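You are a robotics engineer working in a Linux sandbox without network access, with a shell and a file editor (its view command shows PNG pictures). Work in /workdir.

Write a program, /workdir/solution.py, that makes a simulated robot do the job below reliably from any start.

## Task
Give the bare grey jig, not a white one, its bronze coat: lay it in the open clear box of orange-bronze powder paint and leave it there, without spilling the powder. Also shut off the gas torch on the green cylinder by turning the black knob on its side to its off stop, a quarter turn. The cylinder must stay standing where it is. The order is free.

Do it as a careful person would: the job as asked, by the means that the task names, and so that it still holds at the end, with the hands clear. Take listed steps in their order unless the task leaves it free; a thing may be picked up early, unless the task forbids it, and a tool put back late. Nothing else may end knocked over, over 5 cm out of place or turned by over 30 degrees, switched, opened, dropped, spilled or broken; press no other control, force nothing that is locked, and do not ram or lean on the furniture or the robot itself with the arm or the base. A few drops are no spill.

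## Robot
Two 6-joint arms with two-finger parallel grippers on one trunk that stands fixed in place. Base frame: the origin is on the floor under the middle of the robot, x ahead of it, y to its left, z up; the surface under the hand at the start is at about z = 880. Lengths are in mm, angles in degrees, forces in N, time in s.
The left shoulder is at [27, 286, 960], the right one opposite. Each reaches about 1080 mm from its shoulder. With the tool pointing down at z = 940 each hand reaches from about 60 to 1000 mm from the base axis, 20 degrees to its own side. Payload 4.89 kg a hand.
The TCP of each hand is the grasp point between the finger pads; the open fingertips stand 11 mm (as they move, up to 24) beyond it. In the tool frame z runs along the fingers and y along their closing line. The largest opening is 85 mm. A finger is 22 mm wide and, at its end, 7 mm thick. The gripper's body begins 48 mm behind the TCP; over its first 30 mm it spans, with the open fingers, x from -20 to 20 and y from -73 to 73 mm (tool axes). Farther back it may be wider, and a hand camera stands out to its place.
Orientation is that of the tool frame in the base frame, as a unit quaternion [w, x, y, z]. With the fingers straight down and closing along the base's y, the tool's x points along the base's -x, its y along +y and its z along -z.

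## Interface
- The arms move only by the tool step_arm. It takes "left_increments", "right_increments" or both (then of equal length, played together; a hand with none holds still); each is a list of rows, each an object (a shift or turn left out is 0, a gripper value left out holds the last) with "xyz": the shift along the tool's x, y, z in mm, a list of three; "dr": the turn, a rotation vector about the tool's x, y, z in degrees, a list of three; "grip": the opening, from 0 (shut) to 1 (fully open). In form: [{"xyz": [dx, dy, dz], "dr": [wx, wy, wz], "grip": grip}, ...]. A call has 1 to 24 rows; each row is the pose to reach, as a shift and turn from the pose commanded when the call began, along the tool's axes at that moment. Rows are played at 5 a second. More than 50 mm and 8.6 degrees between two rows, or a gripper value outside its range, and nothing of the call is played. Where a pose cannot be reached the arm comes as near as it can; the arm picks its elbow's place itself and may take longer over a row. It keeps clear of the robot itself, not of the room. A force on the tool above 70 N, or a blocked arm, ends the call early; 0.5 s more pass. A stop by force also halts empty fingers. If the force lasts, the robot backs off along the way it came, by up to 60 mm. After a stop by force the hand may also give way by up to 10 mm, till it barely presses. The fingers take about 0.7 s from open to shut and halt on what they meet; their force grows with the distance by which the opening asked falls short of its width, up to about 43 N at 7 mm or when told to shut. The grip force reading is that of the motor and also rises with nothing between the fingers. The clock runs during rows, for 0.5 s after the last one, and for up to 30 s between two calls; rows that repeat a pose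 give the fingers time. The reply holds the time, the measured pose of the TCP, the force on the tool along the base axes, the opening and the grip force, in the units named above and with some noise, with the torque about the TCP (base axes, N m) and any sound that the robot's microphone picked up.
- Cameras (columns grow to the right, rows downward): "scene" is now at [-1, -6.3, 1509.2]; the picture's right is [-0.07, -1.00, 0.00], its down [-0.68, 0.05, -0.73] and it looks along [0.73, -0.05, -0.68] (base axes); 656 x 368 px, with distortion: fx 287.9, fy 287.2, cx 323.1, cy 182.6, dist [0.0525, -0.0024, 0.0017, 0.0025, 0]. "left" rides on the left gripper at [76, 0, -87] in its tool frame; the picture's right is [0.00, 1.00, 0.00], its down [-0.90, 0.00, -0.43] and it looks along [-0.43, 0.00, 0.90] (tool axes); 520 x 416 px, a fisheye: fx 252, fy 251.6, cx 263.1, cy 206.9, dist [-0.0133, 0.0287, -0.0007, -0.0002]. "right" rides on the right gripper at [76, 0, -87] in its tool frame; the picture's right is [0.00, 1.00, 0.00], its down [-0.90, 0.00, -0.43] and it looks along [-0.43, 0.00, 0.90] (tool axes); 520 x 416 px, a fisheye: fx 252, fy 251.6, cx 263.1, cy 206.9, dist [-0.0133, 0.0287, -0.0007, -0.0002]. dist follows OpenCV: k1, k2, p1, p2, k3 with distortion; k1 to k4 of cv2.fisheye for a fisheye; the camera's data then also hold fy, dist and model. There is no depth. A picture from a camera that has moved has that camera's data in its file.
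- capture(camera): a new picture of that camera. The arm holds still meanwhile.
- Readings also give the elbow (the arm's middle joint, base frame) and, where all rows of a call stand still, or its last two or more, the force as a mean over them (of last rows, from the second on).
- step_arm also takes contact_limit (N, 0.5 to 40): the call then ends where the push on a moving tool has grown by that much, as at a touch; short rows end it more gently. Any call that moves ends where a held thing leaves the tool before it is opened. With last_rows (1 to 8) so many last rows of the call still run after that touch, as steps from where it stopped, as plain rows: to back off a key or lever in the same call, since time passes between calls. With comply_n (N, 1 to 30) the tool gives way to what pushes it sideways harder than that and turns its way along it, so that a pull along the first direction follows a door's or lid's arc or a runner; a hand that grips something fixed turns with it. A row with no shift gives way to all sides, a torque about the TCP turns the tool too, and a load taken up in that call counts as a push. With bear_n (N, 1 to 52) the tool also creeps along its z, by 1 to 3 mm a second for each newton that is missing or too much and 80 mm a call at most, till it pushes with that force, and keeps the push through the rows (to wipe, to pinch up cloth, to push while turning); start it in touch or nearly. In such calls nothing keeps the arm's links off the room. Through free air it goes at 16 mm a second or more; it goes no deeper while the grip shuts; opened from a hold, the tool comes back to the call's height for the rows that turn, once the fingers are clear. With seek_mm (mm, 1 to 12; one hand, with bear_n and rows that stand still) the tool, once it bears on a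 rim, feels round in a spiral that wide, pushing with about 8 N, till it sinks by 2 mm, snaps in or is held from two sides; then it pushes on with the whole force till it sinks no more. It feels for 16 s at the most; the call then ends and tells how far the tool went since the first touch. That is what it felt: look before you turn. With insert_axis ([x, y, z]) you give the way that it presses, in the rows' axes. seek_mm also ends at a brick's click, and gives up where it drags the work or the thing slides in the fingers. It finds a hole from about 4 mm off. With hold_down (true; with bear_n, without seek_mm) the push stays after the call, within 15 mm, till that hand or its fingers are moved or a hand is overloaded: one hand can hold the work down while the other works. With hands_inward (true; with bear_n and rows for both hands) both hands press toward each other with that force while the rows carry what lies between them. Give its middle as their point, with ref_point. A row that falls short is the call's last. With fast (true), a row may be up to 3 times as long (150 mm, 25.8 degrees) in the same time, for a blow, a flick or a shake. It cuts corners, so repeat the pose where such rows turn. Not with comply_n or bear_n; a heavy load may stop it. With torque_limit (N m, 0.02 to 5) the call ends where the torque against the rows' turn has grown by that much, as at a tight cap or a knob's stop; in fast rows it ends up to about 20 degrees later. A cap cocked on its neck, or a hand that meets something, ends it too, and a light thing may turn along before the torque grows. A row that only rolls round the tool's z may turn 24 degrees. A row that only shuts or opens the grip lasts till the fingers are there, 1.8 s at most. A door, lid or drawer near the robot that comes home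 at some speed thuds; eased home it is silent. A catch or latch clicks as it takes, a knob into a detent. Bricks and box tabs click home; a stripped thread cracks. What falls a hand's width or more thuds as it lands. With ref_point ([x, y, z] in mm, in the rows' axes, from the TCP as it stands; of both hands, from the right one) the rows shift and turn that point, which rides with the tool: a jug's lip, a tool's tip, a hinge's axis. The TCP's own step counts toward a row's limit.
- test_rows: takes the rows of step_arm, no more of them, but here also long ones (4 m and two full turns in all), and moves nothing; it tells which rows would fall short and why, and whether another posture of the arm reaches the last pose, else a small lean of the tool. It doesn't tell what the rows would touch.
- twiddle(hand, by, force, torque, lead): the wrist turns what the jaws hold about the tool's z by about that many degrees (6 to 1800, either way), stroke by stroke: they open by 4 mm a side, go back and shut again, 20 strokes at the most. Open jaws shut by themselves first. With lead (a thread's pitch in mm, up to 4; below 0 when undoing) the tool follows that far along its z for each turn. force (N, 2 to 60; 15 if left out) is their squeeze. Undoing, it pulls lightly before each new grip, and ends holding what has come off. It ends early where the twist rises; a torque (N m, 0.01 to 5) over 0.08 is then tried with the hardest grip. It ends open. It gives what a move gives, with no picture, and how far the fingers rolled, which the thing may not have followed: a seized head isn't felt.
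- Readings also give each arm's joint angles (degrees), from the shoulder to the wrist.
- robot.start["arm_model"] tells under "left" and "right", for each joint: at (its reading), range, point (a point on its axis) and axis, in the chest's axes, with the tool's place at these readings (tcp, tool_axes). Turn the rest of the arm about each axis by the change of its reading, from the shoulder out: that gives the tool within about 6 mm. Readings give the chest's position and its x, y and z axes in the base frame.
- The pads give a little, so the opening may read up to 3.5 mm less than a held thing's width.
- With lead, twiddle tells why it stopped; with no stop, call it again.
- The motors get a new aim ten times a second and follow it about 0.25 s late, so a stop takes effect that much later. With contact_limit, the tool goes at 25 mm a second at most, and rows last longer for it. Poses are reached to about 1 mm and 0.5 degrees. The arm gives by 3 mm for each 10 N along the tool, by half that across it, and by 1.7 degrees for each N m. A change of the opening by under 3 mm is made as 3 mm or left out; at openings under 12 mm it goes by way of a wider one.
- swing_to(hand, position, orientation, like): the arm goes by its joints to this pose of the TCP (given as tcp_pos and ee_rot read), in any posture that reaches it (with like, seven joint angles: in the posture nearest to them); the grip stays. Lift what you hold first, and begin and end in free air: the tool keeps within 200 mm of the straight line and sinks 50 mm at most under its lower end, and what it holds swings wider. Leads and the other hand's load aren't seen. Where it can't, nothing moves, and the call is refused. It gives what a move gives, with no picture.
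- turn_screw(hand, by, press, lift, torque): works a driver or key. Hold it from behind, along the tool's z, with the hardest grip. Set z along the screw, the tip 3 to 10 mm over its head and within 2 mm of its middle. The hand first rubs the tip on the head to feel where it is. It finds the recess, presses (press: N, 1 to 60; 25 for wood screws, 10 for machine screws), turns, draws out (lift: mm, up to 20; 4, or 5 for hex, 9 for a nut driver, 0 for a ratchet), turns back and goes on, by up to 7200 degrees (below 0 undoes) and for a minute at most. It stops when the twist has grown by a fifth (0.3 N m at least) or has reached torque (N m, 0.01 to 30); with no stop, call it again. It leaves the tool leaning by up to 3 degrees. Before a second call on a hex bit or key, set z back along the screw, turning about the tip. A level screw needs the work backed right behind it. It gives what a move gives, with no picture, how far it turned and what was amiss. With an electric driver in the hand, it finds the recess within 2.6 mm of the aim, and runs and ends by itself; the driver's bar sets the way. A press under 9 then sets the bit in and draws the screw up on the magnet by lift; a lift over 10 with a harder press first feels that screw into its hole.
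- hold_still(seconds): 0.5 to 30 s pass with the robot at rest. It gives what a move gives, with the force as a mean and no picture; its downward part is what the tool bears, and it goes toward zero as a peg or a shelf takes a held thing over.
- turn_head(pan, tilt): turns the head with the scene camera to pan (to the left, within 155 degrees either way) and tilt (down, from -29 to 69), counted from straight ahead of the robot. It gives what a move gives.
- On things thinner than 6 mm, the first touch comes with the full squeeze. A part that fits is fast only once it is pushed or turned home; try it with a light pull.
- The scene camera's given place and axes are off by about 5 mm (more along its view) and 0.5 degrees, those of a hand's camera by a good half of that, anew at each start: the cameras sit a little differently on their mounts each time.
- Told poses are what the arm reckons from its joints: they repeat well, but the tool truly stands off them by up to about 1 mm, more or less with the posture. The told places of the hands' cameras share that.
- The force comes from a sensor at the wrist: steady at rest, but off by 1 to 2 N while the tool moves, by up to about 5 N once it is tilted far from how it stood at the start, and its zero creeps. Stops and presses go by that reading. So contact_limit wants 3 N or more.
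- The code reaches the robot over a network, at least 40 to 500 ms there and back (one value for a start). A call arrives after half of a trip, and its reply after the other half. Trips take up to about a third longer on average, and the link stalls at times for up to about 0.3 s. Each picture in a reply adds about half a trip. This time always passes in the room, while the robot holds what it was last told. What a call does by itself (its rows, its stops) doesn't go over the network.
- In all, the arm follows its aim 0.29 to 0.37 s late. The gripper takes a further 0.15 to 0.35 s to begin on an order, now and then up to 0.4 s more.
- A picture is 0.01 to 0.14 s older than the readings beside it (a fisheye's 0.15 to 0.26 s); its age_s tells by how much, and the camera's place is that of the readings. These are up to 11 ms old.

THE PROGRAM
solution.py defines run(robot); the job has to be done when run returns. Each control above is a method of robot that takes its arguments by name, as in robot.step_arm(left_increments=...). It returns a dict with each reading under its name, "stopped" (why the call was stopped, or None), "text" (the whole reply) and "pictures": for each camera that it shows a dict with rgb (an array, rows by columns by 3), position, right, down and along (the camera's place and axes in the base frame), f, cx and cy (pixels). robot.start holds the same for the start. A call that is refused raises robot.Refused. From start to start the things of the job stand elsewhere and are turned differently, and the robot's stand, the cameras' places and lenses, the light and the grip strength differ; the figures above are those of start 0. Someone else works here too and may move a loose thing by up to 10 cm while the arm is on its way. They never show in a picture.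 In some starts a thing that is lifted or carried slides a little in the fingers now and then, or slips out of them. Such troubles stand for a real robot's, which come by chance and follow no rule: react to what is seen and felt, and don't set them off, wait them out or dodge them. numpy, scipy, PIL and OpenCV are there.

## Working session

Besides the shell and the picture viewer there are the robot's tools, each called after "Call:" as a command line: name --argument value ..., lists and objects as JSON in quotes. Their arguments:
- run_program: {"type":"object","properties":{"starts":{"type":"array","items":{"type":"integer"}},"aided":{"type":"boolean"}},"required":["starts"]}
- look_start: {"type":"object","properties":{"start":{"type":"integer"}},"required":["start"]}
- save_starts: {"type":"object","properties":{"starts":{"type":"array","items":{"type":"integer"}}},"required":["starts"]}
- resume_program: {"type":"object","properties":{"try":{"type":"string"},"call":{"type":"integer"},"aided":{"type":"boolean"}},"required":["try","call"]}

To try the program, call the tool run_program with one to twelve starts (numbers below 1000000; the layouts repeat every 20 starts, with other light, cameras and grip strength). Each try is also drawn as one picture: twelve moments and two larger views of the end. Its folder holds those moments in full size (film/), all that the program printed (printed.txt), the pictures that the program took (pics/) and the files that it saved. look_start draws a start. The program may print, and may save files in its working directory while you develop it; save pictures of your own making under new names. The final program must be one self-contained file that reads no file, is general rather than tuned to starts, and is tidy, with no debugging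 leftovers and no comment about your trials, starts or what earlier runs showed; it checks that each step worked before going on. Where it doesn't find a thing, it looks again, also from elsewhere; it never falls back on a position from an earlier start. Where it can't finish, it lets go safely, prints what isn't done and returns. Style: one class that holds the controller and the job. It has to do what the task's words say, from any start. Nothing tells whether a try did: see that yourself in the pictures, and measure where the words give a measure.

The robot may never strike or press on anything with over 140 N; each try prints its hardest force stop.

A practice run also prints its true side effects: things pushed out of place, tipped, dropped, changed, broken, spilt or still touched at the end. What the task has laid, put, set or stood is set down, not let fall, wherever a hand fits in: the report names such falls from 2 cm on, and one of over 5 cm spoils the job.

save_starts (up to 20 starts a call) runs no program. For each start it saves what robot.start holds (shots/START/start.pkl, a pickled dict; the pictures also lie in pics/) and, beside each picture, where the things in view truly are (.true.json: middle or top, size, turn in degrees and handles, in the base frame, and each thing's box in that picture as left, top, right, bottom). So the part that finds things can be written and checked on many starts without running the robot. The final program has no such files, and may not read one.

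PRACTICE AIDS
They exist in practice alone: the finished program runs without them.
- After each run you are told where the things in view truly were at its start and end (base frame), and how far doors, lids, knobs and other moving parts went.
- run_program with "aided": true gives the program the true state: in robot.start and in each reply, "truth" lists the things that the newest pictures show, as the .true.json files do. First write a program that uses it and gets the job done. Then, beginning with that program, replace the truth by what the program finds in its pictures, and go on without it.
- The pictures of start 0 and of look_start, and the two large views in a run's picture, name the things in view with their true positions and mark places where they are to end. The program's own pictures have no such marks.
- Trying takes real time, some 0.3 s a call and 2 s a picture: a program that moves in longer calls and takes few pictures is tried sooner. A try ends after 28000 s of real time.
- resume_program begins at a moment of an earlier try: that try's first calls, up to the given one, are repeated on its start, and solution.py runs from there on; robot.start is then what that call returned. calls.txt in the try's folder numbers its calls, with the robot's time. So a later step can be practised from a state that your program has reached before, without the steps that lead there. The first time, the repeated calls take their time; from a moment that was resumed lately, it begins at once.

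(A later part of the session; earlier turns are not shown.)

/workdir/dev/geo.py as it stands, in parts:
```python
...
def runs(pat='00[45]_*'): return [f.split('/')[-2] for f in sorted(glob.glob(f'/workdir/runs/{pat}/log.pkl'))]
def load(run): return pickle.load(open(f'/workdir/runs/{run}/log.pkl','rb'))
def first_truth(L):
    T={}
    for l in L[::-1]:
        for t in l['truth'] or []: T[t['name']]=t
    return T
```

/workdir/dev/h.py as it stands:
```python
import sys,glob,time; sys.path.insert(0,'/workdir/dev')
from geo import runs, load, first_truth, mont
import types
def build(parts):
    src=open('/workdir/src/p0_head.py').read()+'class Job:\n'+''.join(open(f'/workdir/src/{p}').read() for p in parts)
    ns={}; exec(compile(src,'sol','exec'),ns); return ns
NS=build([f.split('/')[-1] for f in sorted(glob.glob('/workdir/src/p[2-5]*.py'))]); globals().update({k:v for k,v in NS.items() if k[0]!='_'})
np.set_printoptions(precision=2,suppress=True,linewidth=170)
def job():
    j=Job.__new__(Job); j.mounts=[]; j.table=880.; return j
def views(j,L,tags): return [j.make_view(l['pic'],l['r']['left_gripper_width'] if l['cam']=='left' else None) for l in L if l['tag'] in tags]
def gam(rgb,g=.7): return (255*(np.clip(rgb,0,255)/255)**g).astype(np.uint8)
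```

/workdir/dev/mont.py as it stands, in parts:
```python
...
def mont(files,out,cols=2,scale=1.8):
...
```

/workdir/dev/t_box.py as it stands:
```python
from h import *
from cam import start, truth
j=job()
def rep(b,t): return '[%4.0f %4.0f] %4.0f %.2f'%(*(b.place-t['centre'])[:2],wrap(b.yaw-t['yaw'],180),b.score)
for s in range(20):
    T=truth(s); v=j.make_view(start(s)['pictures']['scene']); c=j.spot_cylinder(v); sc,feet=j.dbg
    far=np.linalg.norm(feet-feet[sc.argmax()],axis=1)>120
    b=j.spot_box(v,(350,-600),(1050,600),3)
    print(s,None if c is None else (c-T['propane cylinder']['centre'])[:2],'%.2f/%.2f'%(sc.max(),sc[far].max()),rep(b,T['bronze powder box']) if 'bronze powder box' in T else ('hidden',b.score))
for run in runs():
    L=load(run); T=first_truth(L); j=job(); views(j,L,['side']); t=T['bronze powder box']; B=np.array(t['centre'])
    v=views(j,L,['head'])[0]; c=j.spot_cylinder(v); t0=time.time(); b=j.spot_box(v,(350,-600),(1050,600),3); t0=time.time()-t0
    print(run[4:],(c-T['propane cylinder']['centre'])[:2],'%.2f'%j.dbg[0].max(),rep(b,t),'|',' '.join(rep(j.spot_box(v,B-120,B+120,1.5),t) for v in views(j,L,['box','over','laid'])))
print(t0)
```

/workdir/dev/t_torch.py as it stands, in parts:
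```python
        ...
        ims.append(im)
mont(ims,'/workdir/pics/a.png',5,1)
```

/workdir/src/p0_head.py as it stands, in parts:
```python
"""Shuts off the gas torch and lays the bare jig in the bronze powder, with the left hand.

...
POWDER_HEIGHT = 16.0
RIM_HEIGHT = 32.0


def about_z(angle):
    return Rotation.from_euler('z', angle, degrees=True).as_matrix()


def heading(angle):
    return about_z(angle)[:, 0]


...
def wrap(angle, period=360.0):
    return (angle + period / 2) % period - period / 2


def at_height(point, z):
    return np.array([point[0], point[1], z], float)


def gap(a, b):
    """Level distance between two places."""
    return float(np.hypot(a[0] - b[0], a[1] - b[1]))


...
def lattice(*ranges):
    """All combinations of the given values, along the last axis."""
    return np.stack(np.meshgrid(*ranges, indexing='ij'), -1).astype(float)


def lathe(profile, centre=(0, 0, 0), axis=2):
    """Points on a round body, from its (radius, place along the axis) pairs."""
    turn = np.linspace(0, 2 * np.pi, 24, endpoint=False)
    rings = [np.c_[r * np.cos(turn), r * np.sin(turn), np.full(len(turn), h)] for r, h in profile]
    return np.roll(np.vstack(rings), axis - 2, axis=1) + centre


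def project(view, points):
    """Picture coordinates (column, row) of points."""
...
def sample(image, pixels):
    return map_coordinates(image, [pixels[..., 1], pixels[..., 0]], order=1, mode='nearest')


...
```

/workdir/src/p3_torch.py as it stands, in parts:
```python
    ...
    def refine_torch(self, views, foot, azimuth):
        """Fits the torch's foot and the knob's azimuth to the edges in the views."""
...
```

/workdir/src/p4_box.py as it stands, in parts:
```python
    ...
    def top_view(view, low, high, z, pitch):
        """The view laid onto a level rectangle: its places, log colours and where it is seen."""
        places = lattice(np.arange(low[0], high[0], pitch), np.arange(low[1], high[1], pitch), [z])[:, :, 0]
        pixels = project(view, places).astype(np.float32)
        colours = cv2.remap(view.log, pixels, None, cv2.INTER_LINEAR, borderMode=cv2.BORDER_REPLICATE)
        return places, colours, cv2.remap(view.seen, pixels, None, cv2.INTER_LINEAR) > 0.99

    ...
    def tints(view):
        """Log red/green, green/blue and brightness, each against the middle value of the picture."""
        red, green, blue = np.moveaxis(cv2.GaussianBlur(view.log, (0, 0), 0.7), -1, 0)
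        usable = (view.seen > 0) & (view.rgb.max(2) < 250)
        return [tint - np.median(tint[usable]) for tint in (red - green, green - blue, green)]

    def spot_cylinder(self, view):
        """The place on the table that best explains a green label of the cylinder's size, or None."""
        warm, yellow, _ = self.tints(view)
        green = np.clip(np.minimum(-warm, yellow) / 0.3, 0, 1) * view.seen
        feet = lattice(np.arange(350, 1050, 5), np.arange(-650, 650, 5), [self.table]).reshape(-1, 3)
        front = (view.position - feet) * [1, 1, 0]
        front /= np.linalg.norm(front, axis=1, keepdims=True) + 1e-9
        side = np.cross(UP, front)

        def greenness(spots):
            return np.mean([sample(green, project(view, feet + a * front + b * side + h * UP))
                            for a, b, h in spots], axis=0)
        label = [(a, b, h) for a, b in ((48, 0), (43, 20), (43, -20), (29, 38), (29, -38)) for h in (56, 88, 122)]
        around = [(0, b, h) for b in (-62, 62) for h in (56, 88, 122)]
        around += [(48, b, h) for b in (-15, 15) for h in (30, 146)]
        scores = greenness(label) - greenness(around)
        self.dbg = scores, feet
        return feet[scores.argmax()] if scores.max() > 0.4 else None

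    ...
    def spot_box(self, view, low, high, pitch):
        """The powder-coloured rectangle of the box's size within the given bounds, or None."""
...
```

```bash
cd /workdir/dev; sed -i "s/(c-T\['propane cylinder'\]\['centre'\])\[:2\],'%.2f\/%.2f'/(c-T.get('propane cylinder',{'centre':0})['centre'])[:2],'%.2f\/%.2f'/" t_box.py; python t_box.py
```

```text
0 [ 805. -175.] 0.96/0.09 [  17  -13]   -6 0.54
1 [14. -1.] 0.93/0.06 [  -8    1]  -15 0.53
2 [ 765. -100.] 0.90/0.09 [ -16    1]    4 0.54
3 [780. -55.] 0.95/0.25 [ -10    1]    2 0.56
4 [44. -1.] 0.99/0.20 [  25   11]    1 0.64
5 [780. -55.] 0.75/0.22 [   4    2]    7 0.53
6 [ 785. -155.] 0.94/0.09 [  -6    3]   -2 0.58
7 [19. -1.] 0.95/0.21 [   0    1]   -3 0.54
8 [ 790. -100.] 0.94/0.10 [   8    9]    2 0.46
9 [29.  4.] 0.96/0.24 [  12    7]   -1 0.66
10 [ 760. -120.] 0.91/0.07 [  22   -8]    4 0.53
11 [ 14. -11.] 0.98/0.06 [  -4   -9]    1 0.73
12 [745. -55.] 0.90/0.19 [   9    3]    0 0.63
13 [ 795. -175.] 0.95/0.09 [  10  -17]    7 0.53
14 [795. -50.] 0.92/0.26 [  20    7]    0 0.59
15 [775. -65.] 0.89/0.20 [  -9   -8]   -1 0.50
16 [790. -55.] 0.72/0.23 [  19    4]    8 0.50
17 [845. -55.] 0.93/0.21 [  13    1]    5 0.53
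18 [34.  4.] 0.94/0.11 [  13    9]    4 0.53
19 [ 805. -150.] 0.93/0.10 [  24   13]   -4 0.54
start0 [ 38. -21.] 0.98 [  20  -13]   -6 0.54 | [   0   -2]    0 0.87 [   0   -4]    0 0.88
start13 [ 23. -21.] 0.93 [   7  -17]    7 0.52 | [  -2    2]    1 0.82 [  -1   -1]   -2 0.90
start2 [ 3. -1.] 0.94 [ -10    1]    4 0.54 | [   0    0]    1 0.84 [   0   -1]    1 0.91
start1 [4. 4.] 0.90 [ -11    4]  -12 0.48 | [   0   -4]    0 0.82 [   2    0]    0 0.89 [   0   -1]    0 0.89 [   0   -1]    0 0.87 [   0   -1]    0 0.87
start10 [ 44. -11.] 0.93 [  28   -2]    4 0.45 | [   0    0]    1 0.87 [   2    0]    1 0.89 [  -1    0]   -2 0.86 [   0    0]    1 0.87 [  -1    0]   -2 0.88
start17 [29. -1.] 0.92 [  13    1]    8 0.47 | [   0   -1]   -1 0.83 [  -1   -1]   -1 0.90 [   0    0]   -1 0.88 [   0    0]   -1 0.86 [   0    0]   -1 0.88
start18 [29.  4.] 0.97 [  13    9]    4 0.50 | [   0    0]    1 0.87 [   0   -2]    1 0.89 [   0    0]    1 0.89 [   0    0]    1 0.87 [   0    0]    1 0.87
start3 [14. -1.] 0.96 [  -7    1]    2 0.56 | [   0    2]   -1 0.82 [   0   -1]   -1 0.90 [   0    0]   -1 0.88 [   0    0]   -1 0.86 [   0    0]   -1 0.87
start4 [39.  4.] 0.99 [  25   11]    1 0.63 | [   0    0]    1 0.87 [   2    0]    1 0.89 [   0    0]    1 0.86 [   0    0]    1 0.86 [  -1    0]    1 0.88
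start7 [24. -1.] 0.95 [   3    1]   -3 0.55 | [   0    0]    0 0.84 [  -1    0]    0 0.92 [  -1    0]    0 0.88 [  -1    0]    0 0.84 [  -1    0]    0 0.88
start9 [24. -1.] 0.96 [   6    4]   -1 0.65 | [   0   -2]   -1 0.84 [   0    0]   -1 0.90 [   0    0]   -1 0.88 [  -1   -1]   -1 0.86 [  -1   -1]   -1 0.87
0.29522085189819336
```

```bash
cd /workdir/dev; sed -i 's/for h in (56, 88, 122)\]/for h in (68, 96, 125)]/; s/for h in (30, 146)/for h in (48, 144)/' ../src/p4_box.py; python t_box.py | tail -12 | cut -c1-60
cat > t_j0.py <<'EOF'
from h import *
ims=[]
for run in runs():
    L=load(run); T=first_truth(L); j=job(); views(j,L,['side']); t=T['bare jig']; J=np.array(t['centre'])
    V=views(j,L,['survey']); v=min(V,key=lambda v:gap(v.position,J)); c=views(j,L,['jig']); row=[]
    for w in (v,c[0],c[-1]):
        P,col,seen=j.top_view(w,J-45,J+45,885,.55); row.append(gam(np.exp(col)-8,.8))
        ch=col[...,2]-col[...,0]; ch=cv2.GaussianBlur(ch,(0,0),1.5); ch-=np.median(ch)
        row.append(np.repeat(np.clip(128+ch*600,0,255).astype(np.uint8)[...,None],3,2))
    ims.append(np.vstack(row))
mont(ims,'/workdir/pics/a.png',11,1)
EOF
python t_j0.py
```

```text
start0 [ 23. -16.] 0.92 [  20  -13]   -6 0.54 | [   0   -2] 
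start13 [ 13. -21.] 0.80 [   7  -17]    7 0.52 | [  -2    2]
start2 [-7.  4.] 0.89 [ -10    1]    4 0.54 | [   0    0]   
start1 [-1.  4.] 0.85 [ -11    4]  -12 0.48 | [   0   -4]   
start10 [ 34. -11.] 0.80 [  28   -2]    4 0.45 | [   0    0]
start17 [24. -1.] 0.79 [  13    1]    8 0.47 | [   0   -1]  
start18 [19.  4.] 0.89 [  13    9]    4 0.50 | [   0    0]  
start3 [-1. -1.] 0.89 [  -7    1]    2 0.56 | [   0    2]   
start4 [29.  4.] 0.93 [  25   11]    1 0.63 | [   0    0]   
start7 [ 9. -1.] 0.86 [   3    1]   -3 0.55 | [   0    0]   
start9 [14. -1.] 0.81 [   6    4]   -1 0.65 | [   0   -2]   
0.29113173484802246
```

View /workdir/pics/a.png

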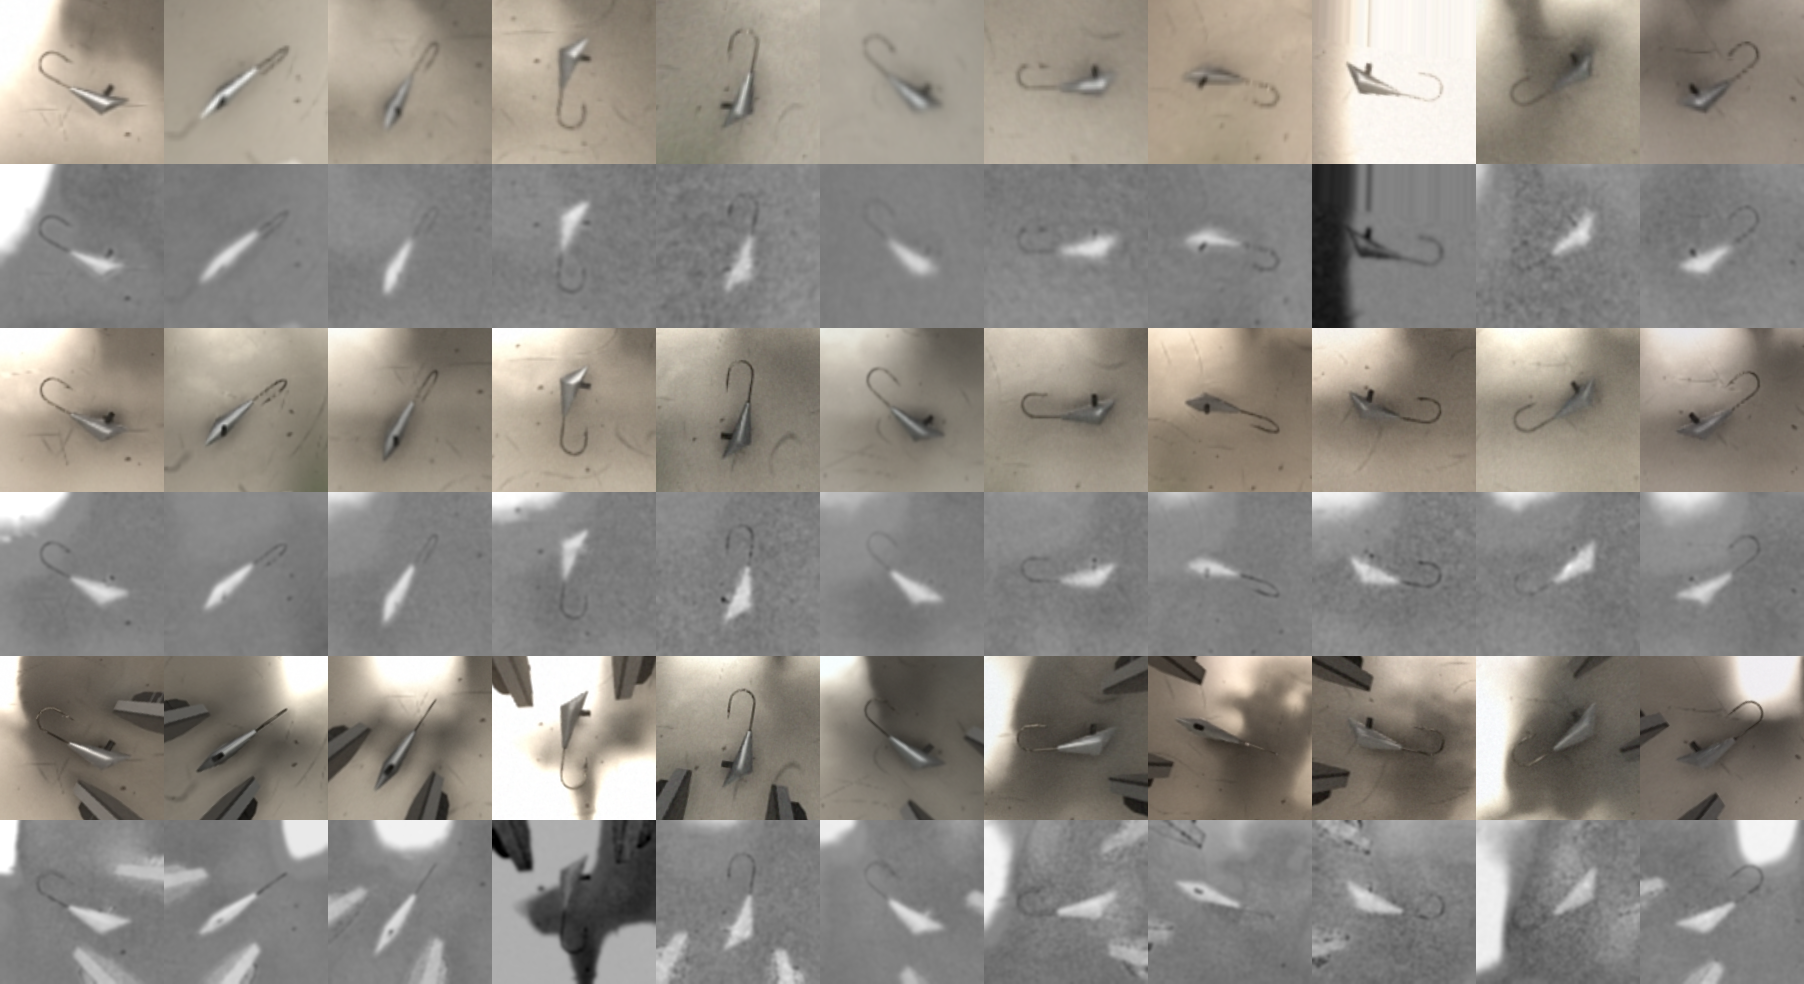

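```bash
cd /workdir/src; cat > p5_jig.py <<'EOF'
    # ---- Seeing the jig ----

    @staticmethod
    def jig_parts(yaw, roll):
        """Head, hook and eye of a jig that lies with its nose along yaw, about its widest section."""
        head = np.vstack([lathe([(1, -22)], (0, 0, -0.5), axis=0), lathe([(1, 0)], axis=0) * [1, 4.8, 5.8],
                          [[9.5, 0, 7.2]]])
        bend = np.radians(np.arange(0, 181, 20))
        hook = np.vstack([[[-24, 0, -0.5]], np.c_[-37.5 - 6.7 * np.sin(bend), 0 * bend, 6.2 - 6.7 * np.cos(bend)],
                          [[-30, 0, 12.3]]])
        eye = np.array([[-1.7, 0, 7.0], [-1.7, 0, 10.0]])
        axes = Rotation.from_euler('xyz', [roll, -7, yaw], degrees=True).as_matrix()
        return [part @ axes.T for part in (head, hook, eye)]

    def jig_maps(self, view, low, high, pitch):
        """A top view of what marks a jig on the table: a bluish head and a thin dark hook."""
        places, colours, seen = self.top_view(view, low, high, self.table + JIG_HEIGHT, pitch)
        tint = colours[..., 2] - colours[..., 0]
        plain = seen & (colours.max(2) < np.log(245))
        if plain.any():
            tint = np.where(plain, tint - np.median(tint[plain]), 0)
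        levels = np.clip(128 + 400 * cv2.GaussianBlur(tint, (0, 0), 0.6 / pitch), 0, 255).astype(np.uint8)
        blue = (levels.astype(np.float32) - cv2.medianBlur(levels, int(36 / pitch) | 1)) / 400
        light = cv2.GaussianBlur(colours.mean(2), (0, 0), 0.4 / pitch)
        disc = cv2.getStructuringElement(cv2.MORPH_ELLIPSE, (int(5 / pitch) | 1,) * 2)
        dark = cv2.morphologyEx(light, cv2.MORPH_BLACKHAT, disc)
        return SimpleNamespace(places=places, seen=seen, light=light, plain=plain,
                               blue=np.clip(blue / 0.1, -0.3, 1) * seen, dark=np.clip(dark / 0.2, 0, 1) * seen)

    def jig_zones(self, yaw, roll, slant, pitch):
        """Where a top view shows the head, its surroundings, the dark parts and their surroundings."""
        reach = int(JIG_REACH / pitch)
        head, hook, eye = (np.round(((part[:, :2] + part[:, 2:] * slant)[:, ::-1] / pitch + reach) * 16).astype(np.int32)
                           for part in self.jig_parts(yaw, roll))
        body, wire = np.zeros((2, 2 * reach + 1, 2 * reach + 1), np.uint8)
        cv2.fillConvexPoly(body, cv2.convexHull(head), 1, shift=4)
        cv2.polylines(wire, [hook, eye], False, 1, shift=4)
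        off_body, off_wire = (cv2.distanceTransform(1 - mask, cv2.DIST_L2, 3) * pitch for mask in (body, wire))
        zones = (body & (off_wire > 1.5), (off_body > 0) & (off_body < 6),
                 wire, (off_wire > 1.8) & (off_wire < 5) & (off_body > 1))
        return [(zone / zone.sum()).astype(np.float32) for zone in zones]

    def fit_jig(self, view, near, leeway, pitch):
        """The jig's pose that best explains the view near a place, with the marks of that fit."""
        near = at_height(near, self.table + JIG_HEIGHT)
        maps = self.jig_maps(view, near - leeway - JIG_REACH, near + leeway + JIG_REACH, pitch)
        slant = (near - view.position)[:2] / (view.position[2] - near[2])

        def match(yaw, roll):
            body, round_body, wire, round_wire = self.jig_zones(yaw, roll, slant, pitch)
            heads = cv2.matchTemplate(maps.blue, body - round_body, cv2.TM_CCORR)
            hooks = cv2.matchTemplate(maps.dark, wire - round_wire, cv2.TM_CCORR)
            _, score, _, (column, row) = cv2.minMaxLoc(heads + 0.6 * hooks)
            window = np.s_[row:row + len(body), column:column + len(body)]
            return SimpleNamespace(place=maps.places[window][len(body) // 2, len(body) // 2], yaw=wrap(yaw),
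                                   roll=roll, score=score, head=heads[row, column], hook=hooks[row, column],
                                   light=np.median(maps.light[window][body > 0]),
                                   ring=np.median(maps.light[window][round_body > 0]))
        rough = sorted((match(yaw, roll) for yaw in range(0, 360, 12) for roll in (0, 84, -84)), key=lambda fit: -fit.score)
        return max((match(fit.yaw + turn, fit.roll) for fit in rough[:4] for turn in range(-6, 7, 2)),
                   key=lambda fit: fit.score)

    def jig_candidates(self, view, low, high, count=8):
        """Places within the bounds where a small bluish thing lies alone on the table, likeliest first."""
        pitch = 1.5
        maps = self.jig_maps(view, np.subtract(low[:2], 25), np.add(high[:2], 25), pitch)
        spots = cv2.GaussianBlur(maps.blue, (0, 0), 3.5 / pitch) - 1.5 * cv2.GaussianBlur(abs(maps.blue), (0, 0), 16 / pitch)
        rows, columns = np.nonzero((spots == maximum_filter(spots, int(30 / pitch))) & (spots > 0.05))
        order = np.argsort(-spots[rows, columns])[:count]
        self.dbg = spots[rows, columns][order]
        return maps.places[rows[order], columns[order]]

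EOF
python - <<'EOF'
s=open('/workdir/src/p0_head.py').read()
s=s.replace("RIM_HEIGHT = 32.0\n","RIM_HEIGHT = 32.0\n\n# The jig: the height of its head's widest section over the table, and its reach from there.\nJIG_HEIGHT = 5.0\nJIG_REACH = 58.0\n")
open('/workdir/src/p0_head.py','w').write(s)
EOF
cat > /workdir/dev/t_jig.py <<'EOF'
from h import *
def org(t):
    return np.array(t['centre'])+17.5*heading(t['yaw'])
def rep(f,t,v): return '[%4.0f %4.0f] %4.0f r%3d h%.2f k%.2f l%5.2f/%5.2f'%(*(f.place-org(t))[:2],wrap(f.yaw-t['yaw']),f.roll,f.head,f.hook,f.light-f.ring,f.light-np.median(v.log.mean(2)[v.seen>0]))
for run in runs():
    L=load(run); T=first_truth(L); j=job(); views(j,L,['side']); t=T['bare jig']; J=org(t); W=T['jig']
    print(run,t['centre'],t['tilt'])
    for v in views(j,L,['survey']):
        t0=time.time(); C=j.jig_candidates(v,(300,-350),(800,500)); F=[j.fit_jig(v,c,16,1.) for c in C]
        ok=[i for i,f in enumerate(F) if gap(f.place,J)<25]; rest=[f for i,f in enumerate(F) if i not in ok]; o=max(rest,key=lambda f:f.score) if rest else None
        print('  S',(ok[0],rep(F[ok[0]],t,v)) if ok else None,'| other',o and (o.place[:2].round(),'%.2f %.2f l%.2f'%(o.head,o.hook,o.light-o.ring)),len(C))
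    print('  C',' | '.join(rep(j.fit_jig(v,J+[5,-5,0],20,.6),t,v) for v in views(j,L,['jig'])))
    print('  W',' | '.join(rep(j.fit_jig(v,org(W),20,.6),W,v) for v in views(j,L,['white'])))
print(time.time()-t0)
EOF
cd /workdir/dev; python t_jig.py
```

```text
004_start0 [439.0, 129.0, 883.0] 84
  S (0, '[   5   -1]    3 r-84 h0.77 k0.67 l-0.01/-0.07') | other (array([807., 496.]), '0.73 0.12 l-0.04') 8
  S (1, '[   5   -2]    1 r-84 h0.63 k0.92 l-0.25/-0.06') | other (array([710., 138.]), '0.51 0.35 l0.13') 8
  S (0, '[   4   -3]    1 r-84 h0.80 k0.57 l 0.20/-0.25') | other (array([738.,  22.]), '0.59 0.12 l0.34') 8
  C [   4   -0]    3 r-84 h0.81 k0.89 l-0.14/-0.32 | [   4   -2]    1 r-84 h0.90 k0.38 l 0.24/-0.41 | [   4   -1]    1 r-84 h0.90 k0.47 l 0.13/-0.66
  W [   2   -2]   -2 r  0 h0.88 k0.52 l 0.53/ 0.57
004_start13 [563.0, -222.0, 888.0] 7
  S None | other (array([336., 234.]), '0.48 0.09 l0.02') 8
  S (1, '[  -3    3]   -1 r  0 h0.73 k0.63 l 0.12/-0.16') | other (array([706., 126.]), '0.48 0.45 l0.15') 8
  S (1, '[  -2    1]    1 r  0 h0.79 k0.64 l 0.12/ 0.20') | other (array([699., 143.]), '0.73 -0.02 l0.50') 8
  C [   0   -1]    1 r  0 h0.83 k0.87 l-0.07/-0.08 | [  -1   -0]   -1 r  0 h0.87 k0.97 l-0.07/-0.41 | [  -1   -0]   -1 r  0 h0.88 k0.94 l-0.14/-0.58
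  W [  -1   -1]   -2 r  0 h0.88 k0.50 l 0.52/ 0.57
004_start2 [476.0, 166.0, 888.0] 7
  S (0, '[   1   -0]    0 r  0 h0.76 k0.54 l 0.22/ 0.16') | other (array([823., 495.]), '0.68 0.04 l0.14') 8
  S (0, '[   1   -1]    0 r  0 h0.77 k0.69 l-0.09/-0.02') | other (array([738.,  70.]), '0.69 0.13 l0.42') 8
  S (0, '[   2    2]    4 r  0 h0.74 k0.19 l 0.11/-0.24') | other (array([707., 185.]), '0.68 -0.01 l0.50') 8
  C [   0   -0]    0 r  0 h0.85 k0.77 l-0.05/-0.16 | [   1   -1]    0 r  0 h0.87 k0.97 l-0.20/-0.20 | [   1   -1]    0 r  0 h0.84 k0.91 l-0.29/-0.35
  W [   1   -0]   -2 r  0 h0.86 k0.44 l 0.50/ 0.58
005_start1 [479.0, 175.0, 883.0] 84
  S (0, '[  -2   -3]   -1 r 84 h0.66 k0.71 l-0.19/-0.06') | other (array([805., 492.]), '0.61 0.17 l-0.11') 8
  S (0, '[  -1   -3]   -3 r 84 h0.76 k0.84 l-0.18/-0.17') | other (array([709., 135.]), '0.44 0.41 l0.14') 8
  S (0, '[   0   -4]   -3 r 84 h0.76 k0.48 l 0.15/-0.20') | other (array([704., 140.]), '0.52 0.20 l0.36') 8
  C [  -0   -3]   -3 r 84 h0.79 k0.91 l-0.13/-0.10 | [  -2   -3]   -3 r 84 h0.49 k0.73 l-0.83/-0.30
  W [   2   -2]   -2 r  0 h0.87 k0.45 l 0.53/ 0.58
005_start10 [526.0, 10.0, 883.0] 84
  S (0, '[  -3    4]   -5 r 84 h0.67 k0.58 l 0.23/ 0.00') | other (array([ 740., -225.]), '0.57 0.14 l-0.25') 8
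  S (0, '[  -0    4]   -1 r 84 h0.78 k0.69 l-0.15/-0.11') | other (array([688.,  66.]), '0.88 0.33 l0.44') 8
  S (0, '[   3    3]   -1 r 84 h0.75 k0.83 l-0.12/-0.07') | other (array([677., 128.]), '0.50 0.26 l0.10') 8
  C [   3    3]   -3 r 84 h0.77 k0.77 l-0.29/-0.38 | [   3    4]   -1 r 84 h0.75 k0.79 l-0.23/-0.24
  W [   1   -0]   -2 r  0 h0.87 k0.44 l 0.48/ 0.53
005_start17 [585.0, 165.0, 883.0] 84
  S (0, '[   1   -0]    3 r-84 h0.63 k0.26 l-0.03/ 0.03') | other (array([346., 278.]), '0.47 0.19 l-0.03') 8
  S (0, '[   2   -2]    1 r-84 h0.64 k0.48 l-0.08/ 0.07') | other (array([788., 116.]), '0.75 0.14 l0.35') 8
  S (0, '[   0   -5]    1 r-84 h0.71 k0.25 l 0.17/-0.13') | other (array([348., -64.]), '0.50 0.22 l-0.10') 8
  C [   2   -0]    3 r-84 h0.73 k0.84 l-0.23/-0.29 | [   3   -2]    1 r  0 h0.66 k0.71 l 0.22/-0.34
  W [   1   -1]   -2 r  0 h0.84 k0.43 l 0.51/ 0.61
005_start18 [538.0, -5.0, 883.0] 84
  S (0, '[   1    6]    4 r-84 h0.72 k0.39 l 0.07/-0.24') | other (array([752., 480.]), '0.50 0.03 l-0.01') 8
  S (0, '[   2    3]    2 r-84 h0.68 k0.77 l-0.26/-0.20') | other (array([738.,  69.]), '0.66 0.21 l0.36') 8
  S (0, '[   1    2]    4 r-84 h0.74 k0.68 l-0.10/-0.07') | other (array([662., 247.]), '0.51 0.08 l0.10') 8
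  C [   3    2]    2 r-84 h0.76 k0.88 l-0.19/-0.30 | [   4    1]    4 r-84 h0.81 k0.14 l 0.34/-0.51
  W [   1   -0]   -2 r  0 h0.88 k0.40 l 0.52/ 0.56
005_start3 [549.0, 23.0, 888.0] 7
  S (0, '[   1    2]    2 r  0 h0.79 k0.48 l 0.37/ 0.09') | other (array([352., 310.]), '0.22 0.87 l-0.04') 8
  S (1, '[   0    1]    0 r  0 h0.63 k0.55 l-0.21/-0.15') | other (array([711., 228.]), '0.66 0.08 l0.24') 8
  S (2, '[   1    2]    2 r  0 h0.52 k0.73 l-0.32/-0.28') | other (array([351., -86.]), '0.24 0.44 l0.01') 8
  C [   1    1]    0 r  0 h0.72 k0.94 l-0.37/-0.26 | [  -0   -2]    4 r  0 h0.73 k0.36 l-0.25/-0.52
  W [   1    1]   -2 r  0 h0.85 k0.40 l 0.53/ 0.61
005_start4 [356.0, 37.0, 883.0] 84
  S None | other (array([664., 230.]), '0.56 0.30 l0.03') 8
  S (1, '[   3   -3]   -2 r 84 h0.58 k0.57 l-0.47/ 0.27') | other (array([689., 118.]), '0.75 0.27 l0.38') 8
  S (0, '[   2   -2]   -2 r 84 h0.83 k0.85 l 0.03/-0.26') | other (array([ 680., -387.]), '0.44 0.35 l0.55') 8
  C [   3   -1]   -2 r 84 h0.80 k0.87 l-0.12/-0.29 | [   2   -3]   -2 r 84 h0.80 k0.36 l 0.06/-0.35
  W [ -20  -20]   83 r  0 h0.00 k0.00 l 0.02/ 0.19
005_start7 [460.0, -67.0, 883.0] 84
  S None | other (array([352., 294.]), '0.26 0.66 l-0.10') 8
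  S (0, '[   2    1]    2 r-84 h0.74 k0.54 l 0.04/-0.30') | other (array([739., 118.]), '0.61 0.07 l0.39') 8
  S (0, '[  -0    1]    4 r-84 h0.77 k0.60 l-0.09/-0.35') | other (array([ 698., -388.]), '0.59 0.08 l0.56') 8
  C [   0    2]    4 r-84 h0.85 k0.93 l-0.14/-0.34 | [   2    1]    4 r-84 h0.81 k0.07 l 0.35/-0.57
  W [ -20  -20]   81 r  0 h0.00 k0.00 l 0.26/ 0.12
005_start9 [501.0, -59.0, 883.0] 84
  S (0, '[   2    6]   -1 r 84 h0.68 k0.53 l 0.23/-0.16') | other (array([408., 384.]), '0.60 0.49 l0.25') 8
  S (0, '[   2    3]   -1 r 84 h0.77 k0.52 l 0.03/-0.23') | other (array([788., 119.]), '0.74 0.21 l0.39') 8
  S (0, '[   1    0]   -3 r 84 h0.77 k0.77 l-0.18/-0.21') | other (array([587.,  32.]), '0.76 0.06 l0.43') 8
  C [   3   -0]   -3 r 84 h0.77 k0.78 l-0.17/-0.24 | [   3   -1]   -3 r 84 h0.80 k0.78 l-0.01/-0.53
  W [ -20  -20]   81 r  0 h0.00 k0.00 l 0.02/ 0.08
3.4308972358703613
```

```bash
cd /workdir/dev; cat > t_fl.py <<'EOF'
from h import *
ims=[];im2=[]
for run in runs('005_*'):
    L=load(run); T=first_truth(L); j=job(); S=views(j,L,['side']); F=views(j,L,['face']); O=views(j,L,['off'])
    C=np.array(T['propane cylinder']['centre']); C[2]=880; r=j.refine_torch(S[:1]+F,C,105.)
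    out=[]
    for v in (F[1],O[0]):
        ax=about_z(r.azimuth); line=np.linspace([-31,-11,288],[-42,-15,304],12)
        tint=cv2.GaussianBlur(v.log[...,2]-v.log[...,0],(0,0),1.2)
        g=lambda dy: sample(tint,project(v,(line+[0,dy,0])@ax.T+r.foot))
        out.append(np.median(g(0)-(g(-16)+g(16))/2))
        uv=project(v,line@ax.T+r.foot); im=gam(v.rgb)
        for q in uv: im[int(round(q[1])),int(round(q[0]))]=(0,255,0)
        ims.append(im[:110,190:300].copy())
    B=np.array(T['bronze powder box']['centre']); o2=[]
    for v in views(j,L,['box'])[:1]+views(j,L,['laid']):
        b=j.spot_box(v,B-40,B+40,1.5); P=lattice(np.arange(-40,40,.5),np.arange(-28,28,.5),[0])[:,:,0]@about_z(b.yaw).T+b.place; uv=project(v,P)
        warm,yellow,light=j.tints(v); t=sample(warm+yellow,uv); sn=sample(v.seen,uv)>.99
        grey=(t<np.median(t[sn])-.25)&sn; o2.append((grey.sum()/4,round(float(np.median(t[sn])),2)))
        im=gam(cv2.remap(v.rgb,uv.astype(np.float32),None,cv2.INTER_CUBIC)); im2.append(im)
    print(run,np.round(out,2),o2)
mont([ims[i] for i in list(range(0,16,2))+list(range(1,16,2))]+im2[1::3]+im2[2::3],'/workdir/pics/a.png',8,1.4)
EOF
python t_fl.py; cat ../runs/005_start{1,3,4}/exp.txt | cut -c1-330
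```

```text
005_start1 [ 0.3 -0. ] [(np.float64(0.0), 0.41), (np.float64(145.0), 0.41), (np.float64(129.5), 0.4)]
005_start10 [ 0.39 -0.  ] [(np.float64(0.0), 0.41), (np.float64(96.5), 0.41), (np.float64(86.0), 0.4)]
005_start17 [ 0.34 -0.01] [(np.float64(1.0), 0.42), (np.float64(129.25), 0.39), (np.float64(113.75), 0.38)]
005_start18 [ 0.33 -0.  ] [(np.float64(0.0), 0.41), (np.float64(122.5), 0.38), (np.float64(123.25), 0.37)]
005_start3 [0.34 0.01] [(np.float64(0.25), 0.42), (np.float64(137.5), 0.37), (np.float64(127.75), 0.37)]
005_start4 [ 0.29 -0.01] [(np.float64(0.0), 0.42), (np.float64(85.0), 0.42), (np.float64(74.0), 0.41)]
005_start7 [ 0.3  -0.01] [(np.float64(0.0), 0.42), (np.float64(111.5), 0.4), (np.float64(98.75), 0.38)]
005_start9 [ 0.41 -0.01] [(np.float64(0.0), 0.41), (np.float64(166.25), 0.42), (np.float64(145.25), 0.41)]
knob 0.06 [0.8 0.7 0.3] (26.0, 17.0) None 8.9 True turned 89.5 0.8 tq 0.061 0.098 0.041 0.029 stopped in row 9 (left hand): the torque grew by the amount asked; the commanded pose is n
   after 0.063 0.9 [2. 1. 0.]
jig 84 gx 12.0 touch 903.2 (16.8, 77, 3) 44.1
    [(16.8, 77, 3), (16.8, 77, 3), (16.8, 77, 3), (16.8, 77, 2), (16.8, 77, 2), (16.8, 77, 3), (16.8, 77, 2), (16.8, 77, 3), (16.8, 77, 3)]
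   down 913.1 True (9.7, 14, 4) [-0.8, 0.1, 0.6]
   laid [ 1.  4. -3.] 893.0 22 [880.0, 907.0] [0. 0. 0.]
knob 0.06 [ 0.6 -0.2  0.2] (25.9, 19.7) None 10.0 True turned 90.6 0.3 tq 0.007 0.044 -0.018 0.006 stopped in row 8 (left hand): the torque grew by the amount asked; the commanded pose is n
   after 0.002 0.3 [-1.  0.  0.]
jig 7 gx 18.0 touch 903.1 (9.6, 8, 7) 41.6
    [(9.6, 8, 7), (9.6, 8, 8), (9.6, 8, 7), (9.6, 8, 8), (9.6, 8, 7), (9.6, 8, 7), (9.6, 7, 7), (9.6, 8, 8), (9.6, 7, 7)]
   down 908.7 True (9.6, 7, 7) [0.0, 0.2, 2.0]
   laid [ 0.  3. -3.] 893.0 4 [881.0, 905.0] [0. 0. 0.]
knob 0.08 [ 0.4 -0.7  0.5] (26.0, 18.6) None 10.4 True turned 90.3 0.8 tq -0.125 -0.083 -0.143 -0.123 stopped in row 9 (left hand): the torque grew by the amount asked; the commanded pose is n
   after -0.11 0.8 [-1.  0.  0.]
jig 84 gx 12.0 touch 903.5 (17.6, 81, 3) 24.6
    [(17.6, 81, 3), (17.6, 81, 2), (17.6, 81, 2), (17.6, 81, 3), (17.2, 81, 2), (17.2, 81, 2), (17.2, 81, 2), (17.2, 81, 2), (17.2, 81, 2)]
   down 909.5 True (17.2, 80, 2) [-0.2, -0.2, 1.9]
   laid [ 0. -1. -6.] 890.0 77 [880.0, 900.0] [0. 0. 0.]
```

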